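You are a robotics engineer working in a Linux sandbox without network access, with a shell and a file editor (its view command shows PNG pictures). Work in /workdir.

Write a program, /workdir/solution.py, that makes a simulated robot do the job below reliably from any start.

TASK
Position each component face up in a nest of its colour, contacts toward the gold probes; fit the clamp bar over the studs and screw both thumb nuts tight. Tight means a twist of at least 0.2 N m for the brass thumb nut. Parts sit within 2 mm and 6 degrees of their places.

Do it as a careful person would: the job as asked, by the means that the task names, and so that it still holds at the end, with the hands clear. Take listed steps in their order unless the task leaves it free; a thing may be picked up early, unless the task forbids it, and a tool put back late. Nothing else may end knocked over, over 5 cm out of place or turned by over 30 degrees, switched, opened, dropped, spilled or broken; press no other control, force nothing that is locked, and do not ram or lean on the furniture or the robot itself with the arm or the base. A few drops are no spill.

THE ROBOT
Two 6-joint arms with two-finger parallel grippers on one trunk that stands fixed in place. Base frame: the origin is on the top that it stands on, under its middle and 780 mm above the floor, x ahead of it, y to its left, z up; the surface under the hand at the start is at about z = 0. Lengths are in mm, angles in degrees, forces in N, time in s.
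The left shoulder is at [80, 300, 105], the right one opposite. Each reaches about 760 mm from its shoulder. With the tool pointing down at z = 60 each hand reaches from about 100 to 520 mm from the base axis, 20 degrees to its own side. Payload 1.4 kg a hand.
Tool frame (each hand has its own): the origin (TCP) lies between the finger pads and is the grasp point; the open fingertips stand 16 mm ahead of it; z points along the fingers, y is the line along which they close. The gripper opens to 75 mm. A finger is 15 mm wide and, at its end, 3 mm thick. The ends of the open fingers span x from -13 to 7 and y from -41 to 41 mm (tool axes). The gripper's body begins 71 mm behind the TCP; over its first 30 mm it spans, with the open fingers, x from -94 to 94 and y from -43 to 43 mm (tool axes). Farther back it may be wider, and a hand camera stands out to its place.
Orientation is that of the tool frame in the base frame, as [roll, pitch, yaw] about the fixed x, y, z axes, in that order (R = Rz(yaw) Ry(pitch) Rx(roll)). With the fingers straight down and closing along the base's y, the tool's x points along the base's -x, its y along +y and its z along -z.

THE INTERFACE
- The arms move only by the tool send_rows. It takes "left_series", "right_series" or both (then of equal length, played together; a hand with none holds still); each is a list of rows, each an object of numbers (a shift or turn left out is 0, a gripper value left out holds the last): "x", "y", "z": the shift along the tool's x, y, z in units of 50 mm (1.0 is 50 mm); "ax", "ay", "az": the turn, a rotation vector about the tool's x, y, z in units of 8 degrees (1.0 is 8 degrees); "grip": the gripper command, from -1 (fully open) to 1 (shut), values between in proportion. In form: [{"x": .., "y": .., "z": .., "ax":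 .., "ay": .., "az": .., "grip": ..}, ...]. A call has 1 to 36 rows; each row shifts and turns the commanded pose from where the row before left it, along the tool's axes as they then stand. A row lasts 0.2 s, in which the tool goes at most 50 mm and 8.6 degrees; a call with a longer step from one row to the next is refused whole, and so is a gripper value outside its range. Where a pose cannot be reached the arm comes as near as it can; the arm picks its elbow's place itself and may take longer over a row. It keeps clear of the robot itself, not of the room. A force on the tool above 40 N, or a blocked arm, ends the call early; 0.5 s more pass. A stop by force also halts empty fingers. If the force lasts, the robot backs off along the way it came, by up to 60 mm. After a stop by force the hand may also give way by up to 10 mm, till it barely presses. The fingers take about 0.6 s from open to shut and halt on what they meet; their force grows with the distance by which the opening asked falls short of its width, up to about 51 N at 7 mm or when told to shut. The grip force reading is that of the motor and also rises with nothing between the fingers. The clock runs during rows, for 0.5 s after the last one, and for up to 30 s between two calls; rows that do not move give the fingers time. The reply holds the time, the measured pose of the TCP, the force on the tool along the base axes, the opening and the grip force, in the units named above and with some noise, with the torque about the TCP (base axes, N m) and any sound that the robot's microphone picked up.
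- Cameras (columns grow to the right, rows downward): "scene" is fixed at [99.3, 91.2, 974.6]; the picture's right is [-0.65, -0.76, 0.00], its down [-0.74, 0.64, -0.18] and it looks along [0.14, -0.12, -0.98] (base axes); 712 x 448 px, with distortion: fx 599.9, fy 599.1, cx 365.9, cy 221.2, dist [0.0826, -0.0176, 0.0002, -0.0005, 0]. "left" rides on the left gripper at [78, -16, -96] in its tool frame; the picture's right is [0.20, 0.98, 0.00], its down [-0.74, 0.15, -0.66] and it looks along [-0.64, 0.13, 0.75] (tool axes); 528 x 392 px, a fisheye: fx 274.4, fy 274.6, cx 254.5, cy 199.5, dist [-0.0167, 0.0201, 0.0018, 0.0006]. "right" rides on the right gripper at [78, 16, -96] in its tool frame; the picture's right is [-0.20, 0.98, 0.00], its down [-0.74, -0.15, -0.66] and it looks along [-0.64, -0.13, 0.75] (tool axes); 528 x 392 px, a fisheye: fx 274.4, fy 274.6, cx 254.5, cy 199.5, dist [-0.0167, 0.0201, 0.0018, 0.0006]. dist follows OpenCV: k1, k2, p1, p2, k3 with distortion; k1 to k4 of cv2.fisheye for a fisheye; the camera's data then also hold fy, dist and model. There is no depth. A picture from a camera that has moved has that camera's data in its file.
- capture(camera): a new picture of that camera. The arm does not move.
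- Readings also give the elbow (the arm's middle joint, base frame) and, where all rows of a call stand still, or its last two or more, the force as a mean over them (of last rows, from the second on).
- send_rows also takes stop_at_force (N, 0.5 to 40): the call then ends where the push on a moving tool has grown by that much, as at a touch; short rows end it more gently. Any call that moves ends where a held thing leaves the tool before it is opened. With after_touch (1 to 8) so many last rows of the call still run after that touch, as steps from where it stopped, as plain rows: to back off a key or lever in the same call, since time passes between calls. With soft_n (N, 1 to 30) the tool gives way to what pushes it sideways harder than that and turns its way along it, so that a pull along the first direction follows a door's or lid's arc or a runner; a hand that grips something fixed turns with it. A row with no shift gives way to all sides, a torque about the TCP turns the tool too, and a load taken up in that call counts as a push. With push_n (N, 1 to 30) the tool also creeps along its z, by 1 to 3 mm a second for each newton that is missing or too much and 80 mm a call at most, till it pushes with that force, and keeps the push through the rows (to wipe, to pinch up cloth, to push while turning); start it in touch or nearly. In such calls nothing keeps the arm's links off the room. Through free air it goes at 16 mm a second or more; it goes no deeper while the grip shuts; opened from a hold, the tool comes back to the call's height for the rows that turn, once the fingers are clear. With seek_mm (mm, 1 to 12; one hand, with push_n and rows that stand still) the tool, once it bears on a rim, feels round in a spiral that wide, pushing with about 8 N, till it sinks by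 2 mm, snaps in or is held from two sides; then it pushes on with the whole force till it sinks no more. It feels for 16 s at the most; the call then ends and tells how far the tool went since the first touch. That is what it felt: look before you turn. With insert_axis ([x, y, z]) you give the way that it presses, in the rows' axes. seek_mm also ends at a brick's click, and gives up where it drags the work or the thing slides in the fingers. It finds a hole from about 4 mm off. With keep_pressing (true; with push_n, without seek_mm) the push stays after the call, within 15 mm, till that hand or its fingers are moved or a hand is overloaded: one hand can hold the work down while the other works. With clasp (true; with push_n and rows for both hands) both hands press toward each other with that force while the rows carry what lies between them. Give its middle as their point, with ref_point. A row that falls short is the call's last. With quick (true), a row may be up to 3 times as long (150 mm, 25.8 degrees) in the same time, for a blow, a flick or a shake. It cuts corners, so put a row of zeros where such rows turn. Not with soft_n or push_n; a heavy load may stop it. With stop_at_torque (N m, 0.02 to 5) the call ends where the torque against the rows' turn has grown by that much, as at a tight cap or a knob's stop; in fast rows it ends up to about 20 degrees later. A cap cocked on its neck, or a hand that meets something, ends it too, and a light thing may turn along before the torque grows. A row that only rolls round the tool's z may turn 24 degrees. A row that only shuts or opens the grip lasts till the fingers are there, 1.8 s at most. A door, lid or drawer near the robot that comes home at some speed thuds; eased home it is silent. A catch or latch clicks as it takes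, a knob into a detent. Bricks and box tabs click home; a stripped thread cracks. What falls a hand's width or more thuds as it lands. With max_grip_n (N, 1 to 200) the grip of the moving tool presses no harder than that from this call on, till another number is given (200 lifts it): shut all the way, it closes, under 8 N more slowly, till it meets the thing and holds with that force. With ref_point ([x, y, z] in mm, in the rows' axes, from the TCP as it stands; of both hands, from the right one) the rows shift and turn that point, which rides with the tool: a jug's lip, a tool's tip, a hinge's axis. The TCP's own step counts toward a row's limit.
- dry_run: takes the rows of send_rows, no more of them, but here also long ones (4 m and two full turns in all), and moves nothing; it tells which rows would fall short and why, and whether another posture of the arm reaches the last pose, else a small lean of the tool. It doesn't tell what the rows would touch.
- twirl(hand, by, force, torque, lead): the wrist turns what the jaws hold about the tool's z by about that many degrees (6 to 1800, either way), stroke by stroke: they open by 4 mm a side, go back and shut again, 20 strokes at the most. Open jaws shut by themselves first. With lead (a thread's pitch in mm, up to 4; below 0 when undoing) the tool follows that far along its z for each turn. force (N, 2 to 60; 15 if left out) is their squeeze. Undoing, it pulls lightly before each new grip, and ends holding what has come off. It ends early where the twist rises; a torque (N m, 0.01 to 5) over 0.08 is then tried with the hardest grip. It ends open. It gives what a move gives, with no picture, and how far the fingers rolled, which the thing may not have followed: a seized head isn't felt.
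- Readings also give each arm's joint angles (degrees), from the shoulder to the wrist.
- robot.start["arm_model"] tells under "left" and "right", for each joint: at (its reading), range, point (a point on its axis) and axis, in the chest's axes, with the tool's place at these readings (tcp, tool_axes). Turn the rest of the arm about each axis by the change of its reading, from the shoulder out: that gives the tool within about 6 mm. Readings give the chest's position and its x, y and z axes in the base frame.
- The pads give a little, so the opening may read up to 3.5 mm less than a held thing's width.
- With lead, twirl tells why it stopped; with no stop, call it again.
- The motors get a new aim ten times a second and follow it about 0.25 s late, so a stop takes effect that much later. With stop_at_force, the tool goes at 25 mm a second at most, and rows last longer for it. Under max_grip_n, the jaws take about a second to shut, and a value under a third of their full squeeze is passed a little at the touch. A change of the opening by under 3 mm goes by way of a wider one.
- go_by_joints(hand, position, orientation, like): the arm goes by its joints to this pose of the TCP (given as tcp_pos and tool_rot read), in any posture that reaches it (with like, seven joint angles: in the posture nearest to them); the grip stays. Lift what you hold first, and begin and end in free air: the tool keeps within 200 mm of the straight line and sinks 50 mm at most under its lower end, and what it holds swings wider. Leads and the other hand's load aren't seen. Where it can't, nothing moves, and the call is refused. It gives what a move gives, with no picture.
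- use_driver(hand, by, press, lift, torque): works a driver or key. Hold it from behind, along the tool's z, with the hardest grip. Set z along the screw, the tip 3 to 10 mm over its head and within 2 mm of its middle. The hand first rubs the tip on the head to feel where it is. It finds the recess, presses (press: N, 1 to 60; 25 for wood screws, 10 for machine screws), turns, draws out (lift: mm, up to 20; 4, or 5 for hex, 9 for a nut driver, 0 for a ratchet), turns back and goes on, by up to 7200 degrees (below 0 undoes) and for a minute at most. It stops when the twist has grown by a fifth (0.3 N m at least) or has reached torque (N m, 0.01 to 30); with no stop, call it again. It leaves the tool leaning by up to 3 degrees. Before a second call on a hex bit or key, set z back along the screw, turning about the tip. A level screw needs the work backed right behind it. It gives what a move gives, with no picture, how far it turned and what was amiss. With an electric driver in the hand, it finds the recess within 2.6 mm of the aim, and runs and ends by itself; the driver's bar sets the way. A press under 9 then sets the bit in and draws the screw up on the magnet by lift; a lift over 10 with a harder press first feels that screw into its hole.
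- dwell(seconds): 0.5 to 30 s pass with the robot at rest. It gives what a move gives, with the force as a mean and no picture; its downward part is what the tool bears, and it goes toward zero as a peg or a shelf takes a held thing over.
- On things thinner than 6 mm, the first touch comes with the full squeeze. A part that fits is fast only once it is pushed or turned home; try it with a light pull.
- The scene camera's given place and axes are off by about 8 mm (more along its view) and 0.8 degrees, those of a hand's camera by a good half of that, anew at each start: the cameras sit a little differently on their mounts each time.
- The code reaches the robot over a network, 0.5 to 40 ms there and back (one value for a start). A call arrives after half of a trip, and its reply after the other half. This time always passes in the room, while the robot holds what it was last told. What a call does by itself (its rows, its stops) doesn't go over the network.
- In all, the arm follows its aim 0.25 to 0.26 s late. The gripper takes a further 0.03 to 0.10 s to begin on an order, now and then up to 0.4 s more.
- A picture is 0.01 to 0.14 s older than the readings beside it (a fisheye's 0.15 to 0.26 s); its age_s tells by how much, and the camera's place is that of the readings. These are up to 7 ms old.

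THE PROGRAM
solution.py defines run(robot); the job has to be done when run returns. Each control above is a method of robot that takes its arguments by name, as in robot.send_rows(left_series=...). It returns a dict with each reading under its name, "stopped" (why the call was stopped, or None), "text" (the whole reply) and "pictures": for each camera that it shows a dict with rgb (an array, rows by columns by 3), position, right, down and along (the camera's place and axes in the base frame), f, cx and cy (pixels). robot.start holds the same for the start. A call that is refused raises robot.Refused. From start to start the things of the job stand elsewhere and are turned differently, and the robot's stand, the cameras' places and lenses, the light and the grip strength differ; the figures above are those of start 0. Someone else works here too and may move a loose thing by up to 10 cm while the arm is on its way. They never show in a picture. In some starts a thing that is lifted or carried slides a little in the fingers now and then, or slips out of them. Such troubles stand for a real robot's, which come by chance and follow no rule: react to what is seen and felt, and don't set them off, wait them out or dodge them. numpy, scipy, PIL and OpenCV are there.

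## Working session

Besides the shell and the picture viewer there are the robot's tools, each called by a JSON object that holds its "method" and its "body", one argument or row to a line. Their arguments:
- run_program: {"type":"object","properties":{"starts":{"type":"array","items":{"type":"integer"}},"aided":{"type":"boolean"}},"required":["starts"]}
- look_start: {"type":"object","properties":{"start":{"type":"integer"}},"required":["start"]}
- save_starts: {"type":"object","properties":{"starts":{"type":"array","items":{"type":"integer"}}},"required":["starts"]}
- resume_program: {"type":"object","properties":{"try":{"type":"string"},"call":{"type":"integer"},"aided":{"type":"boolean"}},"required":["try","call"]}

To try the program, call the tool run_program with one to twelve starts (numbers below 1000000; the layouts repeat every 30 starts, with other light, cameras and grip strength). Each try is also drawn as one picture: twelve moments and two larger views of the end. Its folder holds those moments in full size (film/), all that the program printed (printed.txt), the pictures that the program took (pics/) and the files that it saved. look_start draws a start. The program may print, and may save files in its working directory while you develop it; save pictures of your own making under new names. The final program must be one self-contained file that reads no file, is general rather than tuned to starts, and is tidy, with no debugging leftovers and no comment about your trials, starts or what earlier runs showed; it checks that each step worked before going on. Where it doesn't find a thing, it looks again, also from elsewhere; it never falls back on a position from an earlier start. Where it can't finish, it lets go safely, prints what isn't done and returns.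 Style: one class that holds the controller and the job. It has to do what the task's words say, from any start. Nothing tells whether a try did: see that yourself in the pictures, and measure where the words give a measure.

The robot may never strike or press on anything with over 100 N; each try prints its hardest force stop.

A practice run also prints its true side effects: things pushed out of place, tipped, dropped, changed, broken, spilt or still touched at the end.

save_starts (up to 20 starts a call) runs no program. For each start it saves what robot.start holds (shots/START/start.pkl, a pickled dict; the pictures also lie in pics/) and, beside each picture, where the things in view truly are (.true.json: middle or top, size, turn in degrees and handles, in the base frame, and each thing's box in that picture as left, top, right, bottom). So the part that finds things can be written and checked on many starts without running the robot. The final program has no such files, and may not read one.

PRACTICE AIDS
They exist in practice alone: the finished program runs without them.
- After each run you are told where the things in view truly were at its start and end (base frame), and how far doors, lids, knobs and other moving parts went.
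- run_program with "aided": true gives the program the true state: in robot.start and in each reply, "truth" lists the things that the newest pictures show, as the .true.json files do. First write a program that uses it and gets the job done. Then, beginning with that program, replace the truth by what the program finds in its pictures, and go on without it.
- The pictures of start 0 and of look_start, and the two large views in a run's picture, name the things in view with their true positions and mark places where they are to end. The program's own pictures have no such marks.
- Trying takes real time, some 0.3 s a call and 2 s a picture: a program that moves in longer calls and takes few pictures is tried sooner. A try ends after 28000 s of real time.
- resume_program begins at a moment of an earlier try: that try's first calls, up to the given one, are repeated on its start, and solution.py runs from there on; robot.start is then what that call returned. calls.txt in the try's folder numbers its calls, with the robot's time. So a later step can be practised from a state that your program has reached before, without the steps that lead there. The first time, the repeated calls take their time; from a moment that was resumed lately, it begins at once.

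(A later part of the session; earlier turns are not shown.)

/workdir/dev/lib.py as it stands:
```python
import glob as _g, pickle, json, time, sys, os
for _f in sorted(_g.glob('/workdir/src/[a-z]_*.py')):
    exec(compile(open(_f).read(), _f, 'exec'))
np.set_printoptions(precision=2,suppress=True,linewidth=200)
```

```bash
cd /workdir && cat src/b_parts.py src/c_arm.py
```

```text
# ---------------------------------------------------------------------------------- parts

def hull_points(kind):
    """Points whose convex hull is the part."""
    if kind != "nut":
        return corners(SIZE[kind])
    return np.concatenate([circle(16) * r + z * UP for r, z in HUB + HEAD])


def at_rest(view, kind, frame):
    """A loose part's fitted pose, made level if it nearly is, and drawn nearer if it is in the table."""
    frame = pose(*frame[:3, 3], rz=yaw_of(frame)) if tilt_of(frame) < 4 else frame
    sight = view.pose[:3, 3] - frame[:3, 3]
    sunk = max(0.0, -2.0 - apply(frame, hull_points(kind))[:, 2].min())
    return pose(*sight * sunk / sight[2]) @ frame


def pixels_within(view, rim):
    """The pixels inside a rim of world points, or None if too few of them show the room."""
    hull = cv2.convexHull(np.round(pixels(view, rim)).astype(np.int32))
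    spots = np.argwhere(cv2.fillConvexPoly(np.zeros_like(view.free), hull, 1) & view.free)[:, ::-1]
    return spots if len(spots) > max(80, 0.6 * cv2.contourArea(hull)) else None


def component_pattern(points, blur, eye):
    """The shapes that make up a component's top at these points, each with a colour of its own.

    They are the body, the contacts, the label with its shading, and what lies beyond three sides.
    """
    def band(axis, low, high, wall=0.0, depth=0.0):
        slope = eye[axis] / eye[2]
        low, high = low + min(slope, 0) * wall, high + max(slope, 0) * wall
        at = points[:, axis] - slope * depth
        return (erf((at - low) / blur[:, axis]) - erf((at - high) / blur[:, axis])) / 2

    length, width, height = SIZE["component"]
    x, y = points.T / width
    label = band(0, *LABEL[:2]) * band(1, -LABEL[2], LABEL[2])
    contacts = band(0, *CONTACT[:2]) * sum(band(1, at - CONTACT[2], at + CONTACT[2])
                                           for at in (-CONTACT_PITCH, 0, CONTACT_PITCH))
    along = band(0, -length, length, height, LABEL_TOP - height)
    across = band(1, -width, width, height, LABEL_TOP - height)
    shapes = [np.ones(len(x)), contacts, contacts * y]
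    shapes += [label * x ** i * y ** j for i in range(3) for j in range(5 - 2 * i)]
    for beyond, way in ((1 - across) * (y < 0), x), ((1 - across) * (y > 0), x), (across * (1 - along) * (x > 0), y):
        shapes += [beyond, beyond * way, beyond * way ** 2]
    return np.transpose(shapes)


def component_match(view, around, blur):
    """A function that tells how the pixels near a pose differ from a component at some pose."""
    length, width, _ = SIZE["component"] + blur + 0.5
    rim = [[x, y, LABEL_TOP] for x in (CONTACT[0] + 1.8, length) for y in (-width, width)]
    spots = pixels_within(view, apply(around, rim))
    if spots is None:
        return None
    columns, rows = spots.T
    light = cv2.GaussianBlur(view.light, (0, 0), np.sqrt(blur ** 2 - LENS_BLUR ** 2) + 0.01)[rows, columns]
    top = pose(z=LABEL_TOP)
    sight, beside, below = (rays(view, spots + step) for step in ((0, 0), (1, 0), (0, 1)))
    here, beside, below = (on_plane(view, lines, around @ top) for lines in (sight, beside, below))
    widths = np.hypot(beside - here, below - here) * blur * np.sqrt(2)
    eye = apply(inv(around @ top), view.pose[:3, 3])

    def match(frame):
        pattern = component_pattern(on_plane(view, sight, frame @ top), widths, eye)
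        colours = np.linalg.solve(pattern.T @ pattern + 1e-3 * np.eye(pattern.shape[1]), pattern.T @ light)
        return (light - pattern @ colours).ravel() / np.sqrt(light.var(0).mean() + 1e-9)

    return match


def contact_contrast(view, frame):
    """How much whiter the dullest of a component's contacts shows than the gaps between them."""
    points = [[np.mean(CONTACT[:2]), y * CONTACT_PITCH, LABEL_TOP] for y in (-1, 0, 1, -0.5, 0.5)]
    white = sample(view.rgb, pixels(view, apply(frame, points))).min(-1)
    return white[:3].min() - white[3:].mean()


def bar_outline(view, frame):
    size = SIZE["bar"]
    edges = rectangle(size[2] * UP, size, np.linspace(-0.92, 0.92, 24))
    wall = wall_width(view, frame, edges, size[2])
    holes = [flat_outline(circle(20) * BAR_HOLE + [x, 0, size[2]], -circle(20), unit(np.ones(3)))
             for x in (-STUD_X, STUD_X)]
    return np.concatenate([edges[(wall < 0) | (wall > 3)]] + holes)


def brass_share(view, spots):
    """How much of each pixel is brass, with the blur at its edges unmixed."""
    (left, top), (right, bottom) = spots.min(0), spots.max(0) + 1
    light = view.light[top:bottom, left:right]
    mask = colour_mask(view.rgb[top:bottom, left:right], "brass")
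    disc = cv2.getStructuringElement(cv2.MORPH_ELLIPSE, (5, 5))
    inner, outer = cv2.erode(mask, disc), cv2.erode(1 - mask, disc)
    brass, other = (cv2.GaussianBlur(light * region[..., None], (0, 0), 2)
                    / (cv2.GaussianBlur(region * 1.0, (0, 0), 2)[..., None] + 1e-9) for region in (inner, outer))
    share = ((light - other) * (brass - other)).sum(-1) / (((brass - other) ** 2).sum(-1) + 1e-9)
    return np.clip(share, inner, 1 - outer)[spots[:, 1] - top, spots[:, 0] - left]


def nut_match(view, around, blur):
    """A function that tells how the pixels near a pose differ from a nut at some pose."""
    radius, _, top = SIZE["nut"]
    drums = [np.concatenate([circle(32) * r + z * UP for r, z in rims]) for rims in (HUB, HEAD)]
    spots = pixels_within(view, apply(around, top * 0.6 * UP) + circle(16) @ view.pose[:3, :3].T * (radius + 6))
    if spots is None:
        return None
    face = pose(z=top * (apply(inv(around), view.pose[:3, 3])[2] > 0))
    seen, ways = brass_share(view, spots), circle(32)[:, :2].T
    middle = norm(on_plane(view, rays(view, spots), around @ face), axis=1) < 2 * HOLE_RADIUS
    if middle.any():
        light = view.light[spots[middle, 1], spots[middle, 0]].mean(-1)
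        seen[middle] *= np.clip(1.6 * light / (np.percentile(light, 70) + 1e-6) - 0.4, 0, 1)
    reaches = spots @ ways

    def cover(frame, points):
        outside = (reaches - (pixels(view, apply(frame, points)) @ ways).max(0)).max(1)
        return (1 - erf(outside / blur / np.sqrt(2))) / 2

    def match(frame):
        body = np.maximum(*(cover(frame, drum) for drum in drums))
        return (seen - body * (1 - cover(frame @ face, circle(16) * HOLE_RADIUS))) * 2

    return match


def fit_part(view, kind, prior, spread):
    """A part's pose near prior, and how well the picture bears it out, from 0 to 1."""
    if kind == "bar":
        return fit_outline(view, lambda frame: bar_outline(view, frame), prior, spread)[:2]
    found = prior
    for blur, worth in ((2.5, 100), (LENS_BLUR, 1000), (LENS_BLUR, 1000)):
        match = (nut_match if kind == "nut" else component_match)(view, found, blur)
        if match is None:
            return prior, 0.0
        found = refine(match, found, prior, spread, blur / 8, rounds=5, worth=worth)
    return found, (1 - np.mean(match(found) ** 2)) * (kind == "nut" or contact_contrast(view, found) > 0.02)


def guess_components(view, colour):
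    guesses = []
    for blob in blobs(view, colour, 8):
        if 13 < blob.short and blob.long < 29:
            turns = [pose(*blob.centre, 2, rz=yaw) @ pose(-np.mean(LABEL[:2])) for yaw in range(0, 360, 5)]
            guesses.append(max(turns, key=lambda frame: contact_contrast(view, frame)))
    return guesses


def guess_nuts(view):
    return [pose(*blob.centre, 2) for blob in blobs(view, "brass", 15) if 17 < blob.short and blob.long < 45]


def guess_bars(view):
    """Poses at which two dark spots on plain grey lie as far apart as the bar's holes."""
    grid = plane_grid(300, 550, 1.0) + [300, 150, 13]
    spots = pixels(view, grid)
    flat = sample(view.rgb, spots)
    grey = cv2.GaussianBlur(flat.mean(-1), (0, 0), 1.2)
    ring = cv2.circle(np.zeros((17, 17), np.uint8), (8, 8), 8, 1)
    least, most = cv2.erode(grey, ring), cv2.dilate(grey, ring)
    tint = cv2.filter2D(flat, -1, ring / ring.sum())
    depth = (least - grey) / (most + 1e-3) * (tint.min(-1) > 0.72 * tint.max(-1)) * sample(view.free, spots)
    peaks = (depth > 0.12) & (depth == cv2.dilate(depth, np.ones((9, 9))))
    guesses = []
    for a, b in itertools.combinations(grid[peaks], 2):
        if abs(norm(b - a) - 2 * STUD_X) < 9:
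            frame = pose(*(a + b)[:2] / 2, 3, rz=np.degrees(np.arctan2(b[1] - a[1], b[0] - a[0])))
            top = sample(view.rgb, pixels(view, apply(frame, plane_grid(64, 12, 4) + 10 * UP)))
            if np.mean(top.min(-1) > 0.72 * top.max(-1)) > 0.9:
                guesses.append(frame)
    return guesses


def guess_parts(view, kind, colour):
    """Rough poses of whatever in the picture could be such a part."""
    if kind == "component":
        return guess_components(view, colour)
    return guess_bars(view) if kind == "bar" else guess_nuts(view)


def lying_nut(view, guess):
    """The pose and quality of a nut that may stand, be tipped over or lie upside down."""
    found, quality = fit_part(view, "nut", guess, [5, 5, 1, 0.1, 0.1, 0.1])
    if quality > 0.94:
        return found, quality
    tips = [pose(rz=yaw) @ pose(ry=tilt) for tilt in (47, 90) for yaw in range(0, 360, 60)] + [pose(ry=180)]
    for tip in tips:
        other, better = fit_part(view, "nut", guess @ pose(z=9) @ tip @ pose(z=-11), [3, 3, 3, 12, 6, 12])
        if better > quality + 0.01:
            found, quality = other @ pose(rz=np.degrees(np.arctan2(other[2, 1], other[2, 0]))), better
    return found, quality


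def locate(view, kind, guess):
    """The pose of a loose part from a rough guess, and the quality of that fit."""
    return lying_nut(view, guess) if kind == "nut" else fit_part(view, kind, guess, [5, 5, 3, 8, 8, 10])


def bare_mask(view, ground):
    """The pixels that show nothing but table, whose colour is ground, or plain green mat."""
    smooth = cv2.GaussianBlur(view.rgb, (0, 0), 1.2) + 0.02
    like_table = norm(unit(smooth) - unit(ground), axis=-1) < 0.09
    hue, saturation, _ = cv2.split(cv2.cvtColor(smooth, cv2.COLOR_RGB2HSV))
    like_mat = (np.abs(hue - 148) < 22) & (np.abs(saturation - 0.3) < 0.15)
    contrast = cv2.morphologyEx(np.log(smooth), cv2.MORPH_GRADIENT, np.ones((3, 3))).max(-1)
    return ((like_table | like_mat) & (contrast < 0.11)).astype(np.uint8) & view.free


# ----------------------------------------------------------------------------------- arms
# The robot's readings and commands follow its nominal model. An arm's errors (24 numbers: base
# pose, joint offsets, joint give per N m, tool pose) lead from those to the true pose.

def make_arm(start, hand):
    model, chest = start["arm_model"][hand], np.array(start["chest position"])
    moving = np.any(model["axis"], axis=1)
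    home = pose(*chest + model["tcp"])
    home[:3, :3] = Rotation.from_matrix(np.transpose(model["tool_axes"])).as_matrix()
    command = read_pose(start, hand)
    return Record(hand=hand, moving=moving, home=home, command=command, in_step=False, parked=False,
                  at=np.array(model["at"])[moving], limits=np.array(model["range"])[moving],
                  points=np.array(model["point"])[moving] + chest, axes=unit(np.array(model["axis"])[moving]),
                  mount=inv(command) @ given_pose(start["pictures"][hand]), balance=1.0,
                  errors=np.zeros(24), calibrated=False)


def read_pose(reading, hand):
    frame = pose(*reading[hand + "_tcp_pos"])
    frame[:3, :3] = Rotation.from_euler("xyz", reading[hand + "_tool_rot"], degrees=True).as_matrix()
    return frame


def turn_about(point, axis, angle):
    result = pose(0, 0, 0, *np.multiply(axis, angle))
    result[:3, 3] = point - result[:3, :3] @ point
    return result


def pointing_down(x=0.0, y=0.0, z=0.0, yaw=0.0):
    """A tool pose with the fingers straight down and the camera looking along yaw."""
    return pose(x, y, z, rz=yaw) @ pose(ry=180)


def bearing(arm, point):
    x, y = point[:2] - arm.points[0, :2]
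    return np.degrees(np.arctan2(y, x))


def distance(arm, point):
    return norm(point[:2] - arm.points[0, :2])


def forward(arm, joints):
    """The nominal tool pose, with a point and the direction of each joint's axis."""
    moved, points, axes = np.eye(4), [], []
    for point, axis, angle in zip(arm.points, arm.axes, joints - arm.at):
        points.append(apply(moved, point))
        axes.append(moved[:3, :3] @ axis)
        moved = moved @ turn_about(point, axis, angle)
    return moved @ arm.home, np.array(points), np.array(axes)


def inverse(arm, tool):
    """Joint angles for a nominal tool pose, and how far they are from a limit (below 0: no reach)."""
    wrist = apply(tool @ inv(arm.home), arm.points[-1])
    joints = np.array([bearing(arm, wrist) * arm.axes[0, 2], 10, 95, 70, 90, 0])
    joints[-1] = unpose(inv(forward(arm, joints)[0]) @ tool)[5] * (arm.axes[-1] @ arm.home[:3, 2])
    for _ in range(12):
        now, points, axes = forward(arm, joints)
        miss = np.r_[wrist - points[-1], unpose(tool @ inv(now))[3:]]
        if norm(miss) < 0.01:
            joints = wrap(joints)
            spare = np.r_[joints - arm.limits[:, 0], arm.limits[:, 1] - joints, joints[2] - STRAIGHT_ELBOW]
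            return joints, spare.min()
        slopes = np.c_[np.radians(np.cross(axes, points[-1] - points)), axes]
        step = np.linalg.solve(slopes @ slopes.T + 1e-4 * np.eye(6), slopes @ miss)
        joints = joints + step * min(1.0, 30 / np.abs(step).max())
    return joints, -90.0


def posture(arm, tool):
    """A nominal tool pose with the joints' axes and the torque that gravity puts on them."""
    _, points, axes = forward(arm, inverse(arm, tool)[0])
    centres = np.array([points[1:3].mean(0), points[2:4].mean(0), points[4], apply(tool, [10, 0, -100])])
    weights = np.outer([13, 10, 8, 8], -UP) / 1000
    torques = [np.cross(centres - point, weights)[first:].sum(0) @ axis
               for point, axis, first in zip(points, axes, (0, 0, 1, 2, 3, 3))]
    return Record(tool=tool, points=points, axes=axes, torques=np.array(torques))


def true_pose(stance, errors):
    base, offsets, give, tool = errors.reshape(4, 6)
    moved = pose(*base)
    for point, axis, angle in zip(stance.points, stance.axes, offsets + give * stance.torques):
        moved = moved @ turn_about(point, axis, angle)
    return moved @ stance.tool @ pose(*tool)


def nominal_pose(arm, goal):
    """The nominal tool pose at which the tool truly stands at goal."""
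    tool = goal
    for _ in range(3):
        tool = tool @ inv(true_pose(posture(arm, tool), arm.errors)) @ goal
    return tool


def reach_margin(arm, goal):
    """How many degrees the joints have to spare with the tool at a true pose."""
    return inverse(arm, nominal_pose(arm, goal))[1] if distance(arm, goal[:3, 3]) < 620 else -90.0


def fit_errors(sightings):
    """An arm's errors from pairs of a posture and the true tool pose that was seen in it."""
    spread = np.r_[[25, 25, 2, 0.15, 0.15, 1], [3] * 6, [0.4] * 6, [1, 1, 1, 0.3, 0.3, 0.3]]

    def residuals(scaled):
        misses = [unpose(inv(seen) @ true_pose(stance, scaled * spread)) for stance, seen in sightings]
        return np.r_[np.ravel(np.divide(misses, [0.5, 0.5, 0.5, 0.2, 0.2, 0.15])), scaled]

    return least_squares(residuals, np.zeros(24), loss="soft_l1", max_nfev=40).x * spread
```

```bash
cd /workdir && sed -n 280,395p src/d_job.py
```

```text
            view = self.look_down_on(spot)
            log("  lookout", spot, self.arm.hand)  # dev
            found = self.visible(view, part)
            if found:
                part.pose = min(found, key=lambda frame: norm(frame[:3, 3] - spot))
                return view
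        raise Trouble("it was not found")

    # ---- planning

    def grasps(self, kind, leans=(0,), twists=(0,), shifts=(0,)):
        """The ways to hold a part, each with the tool's pose in the part's frame.

        A twisted grasp or one shifted aside is for parts that lie too near the robot for any other.
        """
        toward_camera = 15.0 if kind == "bar" else -1.0
        return [Record(yaw=yaw, awkward=abs(lean) / 3 + abs(twist) + abs(shift) / 2,
                       dbg=(yaw, lean, twist, shift),  # dev
                       opening=2 * SIZE[kind][1] + 13 + 0.4 * abs(twist) + 2 * abs(shift),
                       tool=pointing_down(0, 0, GRIP_HEIGHT[kind] + 3, yaw + twist)
                       @ pose(toward_camera, shift, ry=lean) @ pose(z=3 - TIP))
                for yaw in range(0, 360, 30 if kind == "nut" else 180)
                for lean, twist, shift in itertools.product(leans, twists, shifts)]

    def finishes(self, part):
        """The arms and upright grasps with which a part can be fitted, and the free place for each."""
        places = [place for place in part.places if all(norm((place - other.place)[:3, 3]) > 1
                                                        for other in self.fitted)]
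        found = []
        for arm, place, grasp in itertools.product(self.arms, places, self.grasps(part.kind)):
            tool = self.fixture @ place @ grasp.tool
            margin = min(reach_margin(arm, pose(z=height) @ tool) for height in (0, ENTRY[part.kind] + 10))
            key = (arm.hand, tool.round().tobytes())
            if margin > 3 and arm is self.arm and not self.can_go(tool):
                self.barred.add(key)
            if margin > 3 and key not in self.barred:
                found.append(Record(arm=arm, place=place, grasp=grasp, margin=min(margin, 20)))
        if not found:
            raise Trouble("its place is out of reach")
        return found

    def risk(self, tool, opening, sights):
        """How much of the gripper would stand low in room that no camera has seen to be free."""
        def in_doubt(points):
            points = apply(tool, points)
            hidden = np.all([sample(bare, pixels(view, points)) == 0 for view, bare in sights], 0)
            return np.mean(hidden & (points[..., 2] < CLEAR - 6))

        fingers = np.concatenate([(solid[:, None] + solid) / 2 for solid in finger_solids(opening + 7)])
        return in_doubt(fingers) + 3 * in_doubt(plane_grid(BODY[0], BODY[1], 11) + BODY[2] * UP)

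    def plan(self, part, view):
        """The best pick: an arm, a grasp, and the finish that suits them if there is one."""
        finishes = self.finishes(part)
        sights = [(each, bare_mask(each, self.ground)) for each in (view, self.scene)]
        for grasps in (self.grasps(part.kind, (0, -15, 15, -23, 23, -30, 30, -70, 70)),
                       self.grasps(part.kind, (0, -23, 23), (0, -20, 20), (0, -17, 17))):
            picks = []
            for arm, grasp in itertools.product(self.arms, grasps):
                tool = part.pose @ grasp.tool
                if 180 - tilt_of(tool) > MOST_LEAN or grasp.opening > FULL_OPENING + 5:
                    continue
                margin = min(reach_margin(arm, tool @ pose(z=-height)) for height in (0, 20))
                if margin < 2.5:
                    continue
                finish = max((each for each in finishes if each.arm is arm and not grasp.awkward
                              and (part.kind != "component" or each.grasp.yaw == grasp.yaw)),
                             key=lambda each: each.margin, default=None)
                merit = (min(margin, 12) + (20 + finish.margin / 4 if finish else 0) + 8 * (arm is self.arm)
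                         - grasp.awkward - 150 * self.risk(tool, grasp.opening, sights) - 60 * abs(tool[2, 1]))
                picks.append(Record(arm=arm, grasp=grasp, finish=finish, finishes=finishes, merit=merit))
                picks[-1].dbg = (arm.hand[0], *grasp.dbg, round(margin), round(float(self.risk(tool, grasp.opening, sights)), 2), finish and round(finish.margin), round(merit))  # dev
            log("  plan", [p.dbg for p in sorted(picks, key=lambda p: -p.merit)[:4]])  # dev
            for pick in sorted(picks, key=lambda each: -each.merit):
                if pick.arm is not self.arm or self.can_go(part.pose @ pick.grasp.tool):
                    log("  chosen", pick.dbg)  # dev
                    return pick
        raise Trouble("it lies where no hand can take it")

    def footprint(self, part, frame):
        """Points of the table that a part put down at this pose needs free, with the fingers."""
        length, width, _ = SIZE[part.kind]
        return apply(frame, plane_grid(length + 18, width + 24, 3))

    def resting_tool(self, part, spot):
        """The tool pose that sets the held part down at a spot, as level as the tool may lean."""
        tool = spot @ inv(part.in_hand)
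        excess = max(0.0, 180 - tilt_of(tool) - MOST_LEAN)
        tool = turn_about(spot[:3, 3], unit(np.cross(tool[:3, 2], -UP)), excess) @ tool
        return pose(z=-apply(tool @ part.in_hand, hull_points(part.kind))[:, 2].min()) @ tool

    def free_spots(self, part, finishes):
        """Bare places for the held part from which it can be taken for one of the finishes."""
        bare = bare_mask(self.scene, self.ground)
        middle = (self.tool()[:2, 3] + self.fixture[:2, 3] + [200, 0]) / 3
        grid = itertools.product(range(130, 400, 20), range(-240, 560, 20))
        for x, y in sorted(grid, key=lambda xy: norm(xy - middle)):
            if min(distance(arm, (x, y)) for arm in self.arms) < NEAREST + 15:
                continue
            choices = []
            for yaw in range(0, 360, 15 if part.kind == "bar" else 30):
                spot = pose(x, y, rz=yaw)
                if not sample(bare, pixels(self.scene, self.footprint(part, spot))).all():
                    continue
                tool = self.resting_tool(part, spot)
                margin = reach_margin(self.arm, pose(z=20) @ tool)
                if margin > 6 and self.risk(tool, 2 * SIZE[part.kind][1], [(self.scene, bare)]) < 0.2 and (
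                        not finishes or any(reach_margin(each.arm, pose(z=20) @ spot @ each.grasp.tool) > 12
                                            for each in finishes)):
                    choices.append((margin, spot))
            for _, spot in sorted(choices, key=lambda pair: -pair[0]):
                if self.can_go(self.resting_tool(part, spot)):
                    yield spot
                    break

    # ---- handling
```

```bash
cd /workdir && cat dev/full.py dev/harness.py dev/runs.py dev/crop.py dev/tn.py; ls runs/018_start3; wc -l runs/018_start*/out.txt
```

```text
import sys
sys.path.insert(0,'/workdir/dev')
from harness import *
def run(robot): harness(robot,lib.run)
import lib, pickle, traceback, time, copy
from lib import *
class Recorder:
    def __init__(s,robot):
        s.robot=robot;s.start=robot.start;s.Refused=robot.Refused;s.calls=[];s.truth={};s.npic=0;s.n=0
    def __getattr__(s,name):
        def f(**kw):
            try: r=getattr(s.robot,name)(**kw)
            except s.robot.Refused as e:
                s.n+=1;s.calls.append((name,kw,('refused',str(e))));lib.log('REFUSED',name,e);raise
            s.n+=1
            q=dict(r);q['pictures']={k:{a:b for a,b in p.items() if a!='rgb'} for k,p in r.get('pictures',{}).items()}
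            s.calls.append((name,kw,q))
            if 'time' in r: s.time=r['time']
            if r.get('truth'): s.truth=r['truth']
            return r
        return f
def harness(robot,main):
    out=open('out.txt','w');rec=Recorder(robot);rec.time=0;t0=time.time()
    def log(*a,**k): print('[%d %.0f]'%(rec.n,rec.time),*a,file=out,flush=True,**k)
    lib.log=log;lib.mark=checkpoint
    try: main(rec)
    except Exception: traceback.print_exc(file=out);traceback.print_exc()
    log('real',round(time.time()-t0),'cpu',round(time.process_time()))
    pickle.dump(dict(start=robot.start,calls=rec.calls),open('log.pkl','wb'))
def checkpoint(job,name):
    d={k:v for k,v in vars(job).items() if k!='robot' and (k!='scene' or name=='cal')};pickle.dump(d,open(f'cp_{name}.pkl','wb'));lib.log('CHECKPOINT',name)
def restore(robot,path):
    job=Job.__new__(Job);vars(job).update(pickle.load(open(path,'rb')));job.robot=robot;return job
import glob,pickle,cv2,os
def rundir(name):
    name=str(name)
    return '/workdir/runs/'+name if 'start' in name else (sorted(glob.glob('/workdir/runs/*_start'+name[1:]))[-1] if name[0]=='s' else glob.glob('/workdir/runs/'+name+'*')[0])
def picfiles(run):
    fs=sorted([f for f in glob.glob(run+'/pics/*.png') if not os.path.basename(f).startswith('000_')],key=lambda f:int(os.path.basename(f).split('_')[0]))
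    L=pickle.load(open(run+'/log.pkl','rb'))
    ns=[i+1 for i,c in enumerate(L['calls']) if c[0]=='capture']
    return dict(zip(ns,fs[len(fs)-len(ns):])),L
def load(name):
    run=rundir(name);P,L=picfiles(run)
    for n,f in P.items():
        for p in L['calls'][n-1][2]['pictures'].values(): p['rgb']=cv2.imread(f)[...,::-1].copy()
    return L
def views(name,cp='cal'):
    """call number -> (view unmasked, tool, opening), with the checkpoint's calibration"""
    import lib
    from harness import restore
    lib.log=lambda *a,**k:None
    L=load(name);j=restore(None,rundir(name)+f'/cp_{cp}.pkl');out={};r=L['start']
    for i,(m,kw,rep) in enumerate(L['calls']):
        if isinstance(rep,dict) and 'left_tcp_pos' in rep: r=rep
        if m=='capture' and kw['camera']!='scene':
            j.arm=[a for a in j.arms if a.hand==kw['camera']][0];j.reading=r;t=j.tool()
            v=lib.make_view(rep['pictures'][kw['camera']],t@j.arm.mount,j.arm.balance);w=j.read('gripper_width')
            out[i+1]=lib.Record(raw=v,view=lib.masked(v,[lib.apply(t,s) for s in lib.finger_solids(w)],2),tool=t,width=w,reading=r,arm=j.arm)
    return j,out
import sys,cv2,glob
sys.path.insert(0,'/workdir/dev')
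from mont import mont
from runs import *
import os
if os.path.exists("/workdir/dev/v.png"): os.remove("/workdir/dev/v.png")
P,L=picfiles(rundir(sys.argv[1]));x0,y0,x1,y1=map(int,sys.argv[2:6]);sc=float(sys.argv[6]);cols=int(sys.argv[7])
ns=[]
for a in sys.argv[8:]:
    if '-' in a: lo,hi=map(int,a.split('-'));ns+=[n for n in P if lo<=n<=hi]
    else: ns.append(min(P,key=lambda n:abs(n-int(a))))
mont([cv2.imread(P[n])[y0:y1,x0:x1] for n in ns],cols,sc,ns,'/workdir/dev/v.png')
import sys;sys.path.insert(0,'/workdir/dev')
from lib import *
import runs
from mont import mont
def overlay(v,f,size=70,sc=3,raw=None):
    c=pixels(v,apply(f,[0,0,10])).round();im=cv2.getRectSubPix((v.rgb[...,::-1].clip(0,1)*255).astype(np.uint8) if raw is None else raw,(size+1,size+1),tuple(map(float,c)))
    im=cv2.resize(im,None,fx=sc,fy=sc,interpolation=cv2.INTER_CUBIC)
    for p in pixels(v,apply(f,np.concatenate([circle(n)*r+z*UP for n,r,z in((32,13,17),(32,13,6),(12,7.5,0),(12,3.2,17))]))): cv2.circle(im,tuple((((p-c+size/2)+.5)*sc-.5).round().astype(int).tolist()),1,(255,0,255),-1)
    return im
if __name__=='__main__':
  ims=[];lab=[]
  for r in('013_start2','013_start6'):
    j,V=runs.views(r)
    for n,e in V.items():
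        if n<24: continue
        v=e.view;t0=time.time()
        g=min(guess_nuts(v),key=lambda g:norm(g[:2,3]-e.tool[:2,3]))
        st=[g]+[g@pose(z=9,rz=y)@pose(ry=47)@pose(z=-11) for y in range(0,360,45)]
        fs=[lying_nut(v,g)]
        f,q=max(fs,key=lambda p:p[1])
        print(n,np.array([p[1] for p in fs]),apply(f,[0,0,8.5]),round(tilt_of(f)),round(np.degrees(np.arctan2(f[1,2],f[0,2]))),round(time.time()-t0,2))
        ims.append(overlay(v,f,sc=2.4));lab.append('%d %.2f'%(n,q))
  mont(ims,9,1,lab,'/workdir/dev/v.png')
calls.txt
cp_cal.pkl
cp_s112.pkl
cp_s140.pkl
cp_s169.pkl
cp_s232.pkl
cp_s235.pkl
cp_s270.pkl
cp_s409.pkl
cp_s52.pkl
cp_s636.pkl
cp_s7.pkl
cp_s80.pkl
film
film.png
log.pkl
out.txt
pics
printed.txt
solution.py
   485 runs/018_start3/out.txt
   450 runs/018_start4/out.txt
   510 runs/018_start6/out.txt
  1445 total
```

```bash
cd /workdir && grep -v "settle\|   at \|cand\|dry" runs/018_start3/out.txt | cut -c1-170 | sed -n 1,60p
```

```text
[7 10] scene [228.19 105.93   0.     0.     0.    -0.23]
[7 10] CHECKPOINT s7
[7 10] FIT red component
[7 10]   scene guesses [([171.0, 295.0], 0.84), ([254.0, 323.0], 0.78)]
[23 26] mount [ 73.52 -20.72 -96.49 -34.67 -27.85  74.74] 0.8461538461538461
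[23 26]  cal [-13.93 -10.33   2.83  -1.4   -0.12   7.99] 0.9953271028037384 213
[23 26]  cal [-6.4   1.16  3.96 -0.85  0.27  8.33] 0.9547325102880658 232
[23 26]  cal [-14.93  -4.08   2.81  -0.95   1.61   8.04] 0.9961538461538462 259
[23 26]  cal [-7.09  1.5   3.39 -2.52  1.24  7.75] 0.9044368600682594 265
[23 26]  cal [-8.56 -1.12  2.04 -0.98  0.19  8.2 ] 0.9731800766283525 254
[23 26]  cal [-4.94 -6.34  3.68 -2.83 -0.18  7.97] 0.9437229437229437 218
[23 26]  cal [ 6.12  3.74  3.77 -1.35 -0.15  8.31] 0.9502487562189055 191
[23 26]  cal [-1.02 -5.93  2.73 -0.98 -0.29  8.09] 0.9956331877729258 228
[23 26] errors left 8 [10.29 -0.55  0.61  0.03 -0.03 -0.07 -0.07 -0.34  0.43  0.11  0.77 -8.11  0.    0.03  0.1  -0.    0.29  0.03 -0.66 -0.2  -0.04  0.27  0.04  0.04] [0
[23 26] CHECKPOINT cal
[25 33]   lookout [171.09 294.59   2.19] left
[27 33]   plan [('l', 0, 0, 0, 0, 26, 0.02, 20, 42), ('l', 0, 15, 0, 0, 23, 0.07, None, 5), ('l', 0, 23, 0, 0, 20, 0.11, None, -4), ('l', 0, -15, 0, 0, 20, 0.48, None, -5
[28 33]   chosen ('l', 0, 0, 0, 0, 26, 0.02, 20, 42)
[30 35]   pick 20.0 [167.52 295.98   1.7   -0.69  -1.9   23.48] 0.97 [-45.77 -22.79 -68.72  -1.04   1.48   0.35]
[32 37]   pick 6.0 [167.66 294.74   1.38   0.11  -1.58  23.15] 0.96 [ -1.02  -0.21 -20.49  -0.29   1.81  -0.49]
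[34 38]   pick 0.0 [168.08 295.15   1.19   1.26  -1.5   23.59] 0.96 [ 0.8   0.93 -6.78  0.9   1.65  0.05]
[36 41]   width 23.2 24.7
[39 46]    in hand [-2.09 -0.46  2.52 -1.5  -0.47 -0.25] [-2.09 -0.46  2.52 -1.5  -0.47 -0.25] 0.888 23.2
[39 46]    fixture [ 0.4  -2.19  0.79 -0.02  0.09 -0.47] 0.98 196
[41 49]    in hand [ 0.53  0.15 -0.97 -0.01  0.01 -0.18] [-0.05 -0.04 -0.03  0.    0.   -0.07] 0.943 23.2
[41 49]    fixture [ 0.44 -1.45  1.46 -0.17 -0.01 -0.05] 0.99 222
[43 50]    in hand [ 0.43  0.12 -0.7   0.05  0.03 -0.13] [ 0.02 -0.02 -0.03  0.    0.   -0.07] 0.944 23.2
[43 50]    fixture [ 0.01 -1.68  1.46 -0.13 -0.04 -0.08] 0.99 221
[46 54]   WIGGLE 2.0
[47 56]   WIGGLE 3.5
[49 58]    in hand [ 0.45  0.15 -0.66  0.09 -0.22 -0.12] [ 0.02  0.   -0.03  0.    0.   -0.06] 0.952 23.2
[49 58]    fixture [ 0.32 -1.36  1.1  -0.27  0.07  0.06] 0.99 223
[52 61]    fixture [ 0.54 -0.72  1.44 -0.13  0.18  0.04] 0.99 234
[52 61]   check red component [ 0.88  0.09 -1.24  0.85 -2.56  0.18] 0.93
[52 61] CHECKPOINT s52
[52 61] FIT blue component
[52 61]   scene guesses [([250.0, 279.0], 0.79), ([207.0, 476.0], 0.59)]
[55 66]   lookout [249.78 279.03   2.71] left
[57 66]   plan [('l', 180, 0, 0, 0, 32, 0.06, 20, 36), ('l', 180, -15, 0, 0, 30, 0.1, None, -1), ('l', 180, 15, 0, 0, 24, 0.21, None, -16), ('l', 180, -23, 0, 0, 25, 0.22
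[58 66]   chosen ('l', 180, 0, 0, 0, 32, 0.06, 20, 36)
[60 68]   pick 20.0 [246.64 278.68   0.95  -1.99   1.44 137.62] 0.97 [ -1.7    1.09 -71.03  -0.77   1.69  -0.21]
[62 70]   pick 6.0 [247.25 278.15   1.02  -1.21   1.41 137.42] 0.97 [  0.54  -0.73 -23.31  -0.69   0.96   0.09]
[64 71]   pick 0.0 [246.97 277.98   1.08  -0.78   1.23 137.58] 0.98 [-0.82 -0.24 -5.92 -0.42  1.06  0.33]
[66 74]   width 23.2 22.0
[69 78]    in hand [ 0.69 -0.13  1.16 -0.    1.22 -0.04] [ 0.32 -0.32  0.08 -0.    0.   -0.02] 0.948 23.2
[69 78]    fixture [-0.22 -1.17  0.32  0.07  0.01 -0.32] 0.92 205
[71 79]    in hand [ 0.71  0.27  1.51  0.06  0.73 -0.18] [ 0.04  0.    0.1  -0.    0.   -0.05] 0.943 23.2
[71 79]    fixture [-0.29 -1.2   1.1  -0.26  0.05 -0.06] 0.94 204
[73 80]    in hand [ 0.59  0.25  1.32  0.09  0.88 -0.08] [ 0.05  0.03  0.09 -0.    0.    0.01] 0.948 23.2
[73 80]    fixture [-0.55 -1.29  0.9  -0.21  0.04 -0.12] 0.93 201
[77 84]    in hand [ 1.49  0.45  2.46  0.2  -0.54 -0.13] [ 1.49  0.45  2.46  0.2  -0.54 -0.13] 0.96 23.2
[77 84]    fixture [-0.04 -1.09  1.09 -0.32  0.1   0.09] 0.9 189
[80 86]    fixture [-0.1  -0.41  1.11 -0.2   0.14  0.05] 0.94 212
[80 86]   check blue component [-0.83  0.24 -0.85  0.41  0.53 -0.46] 0.95
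[80 86] CHECKPOINT s80
[80 86] FIT blue component
[80 86]   scene guesses [([207.0, 476.0], 0.59)]
[84 94] scene [228.15 106.06   0.     0.     0.    -0.38]
[84 94]   scene guesses [([207.0, 475.0], 0.71)]
[86 96]   lookout [206.53 474.72   2.14] left
```

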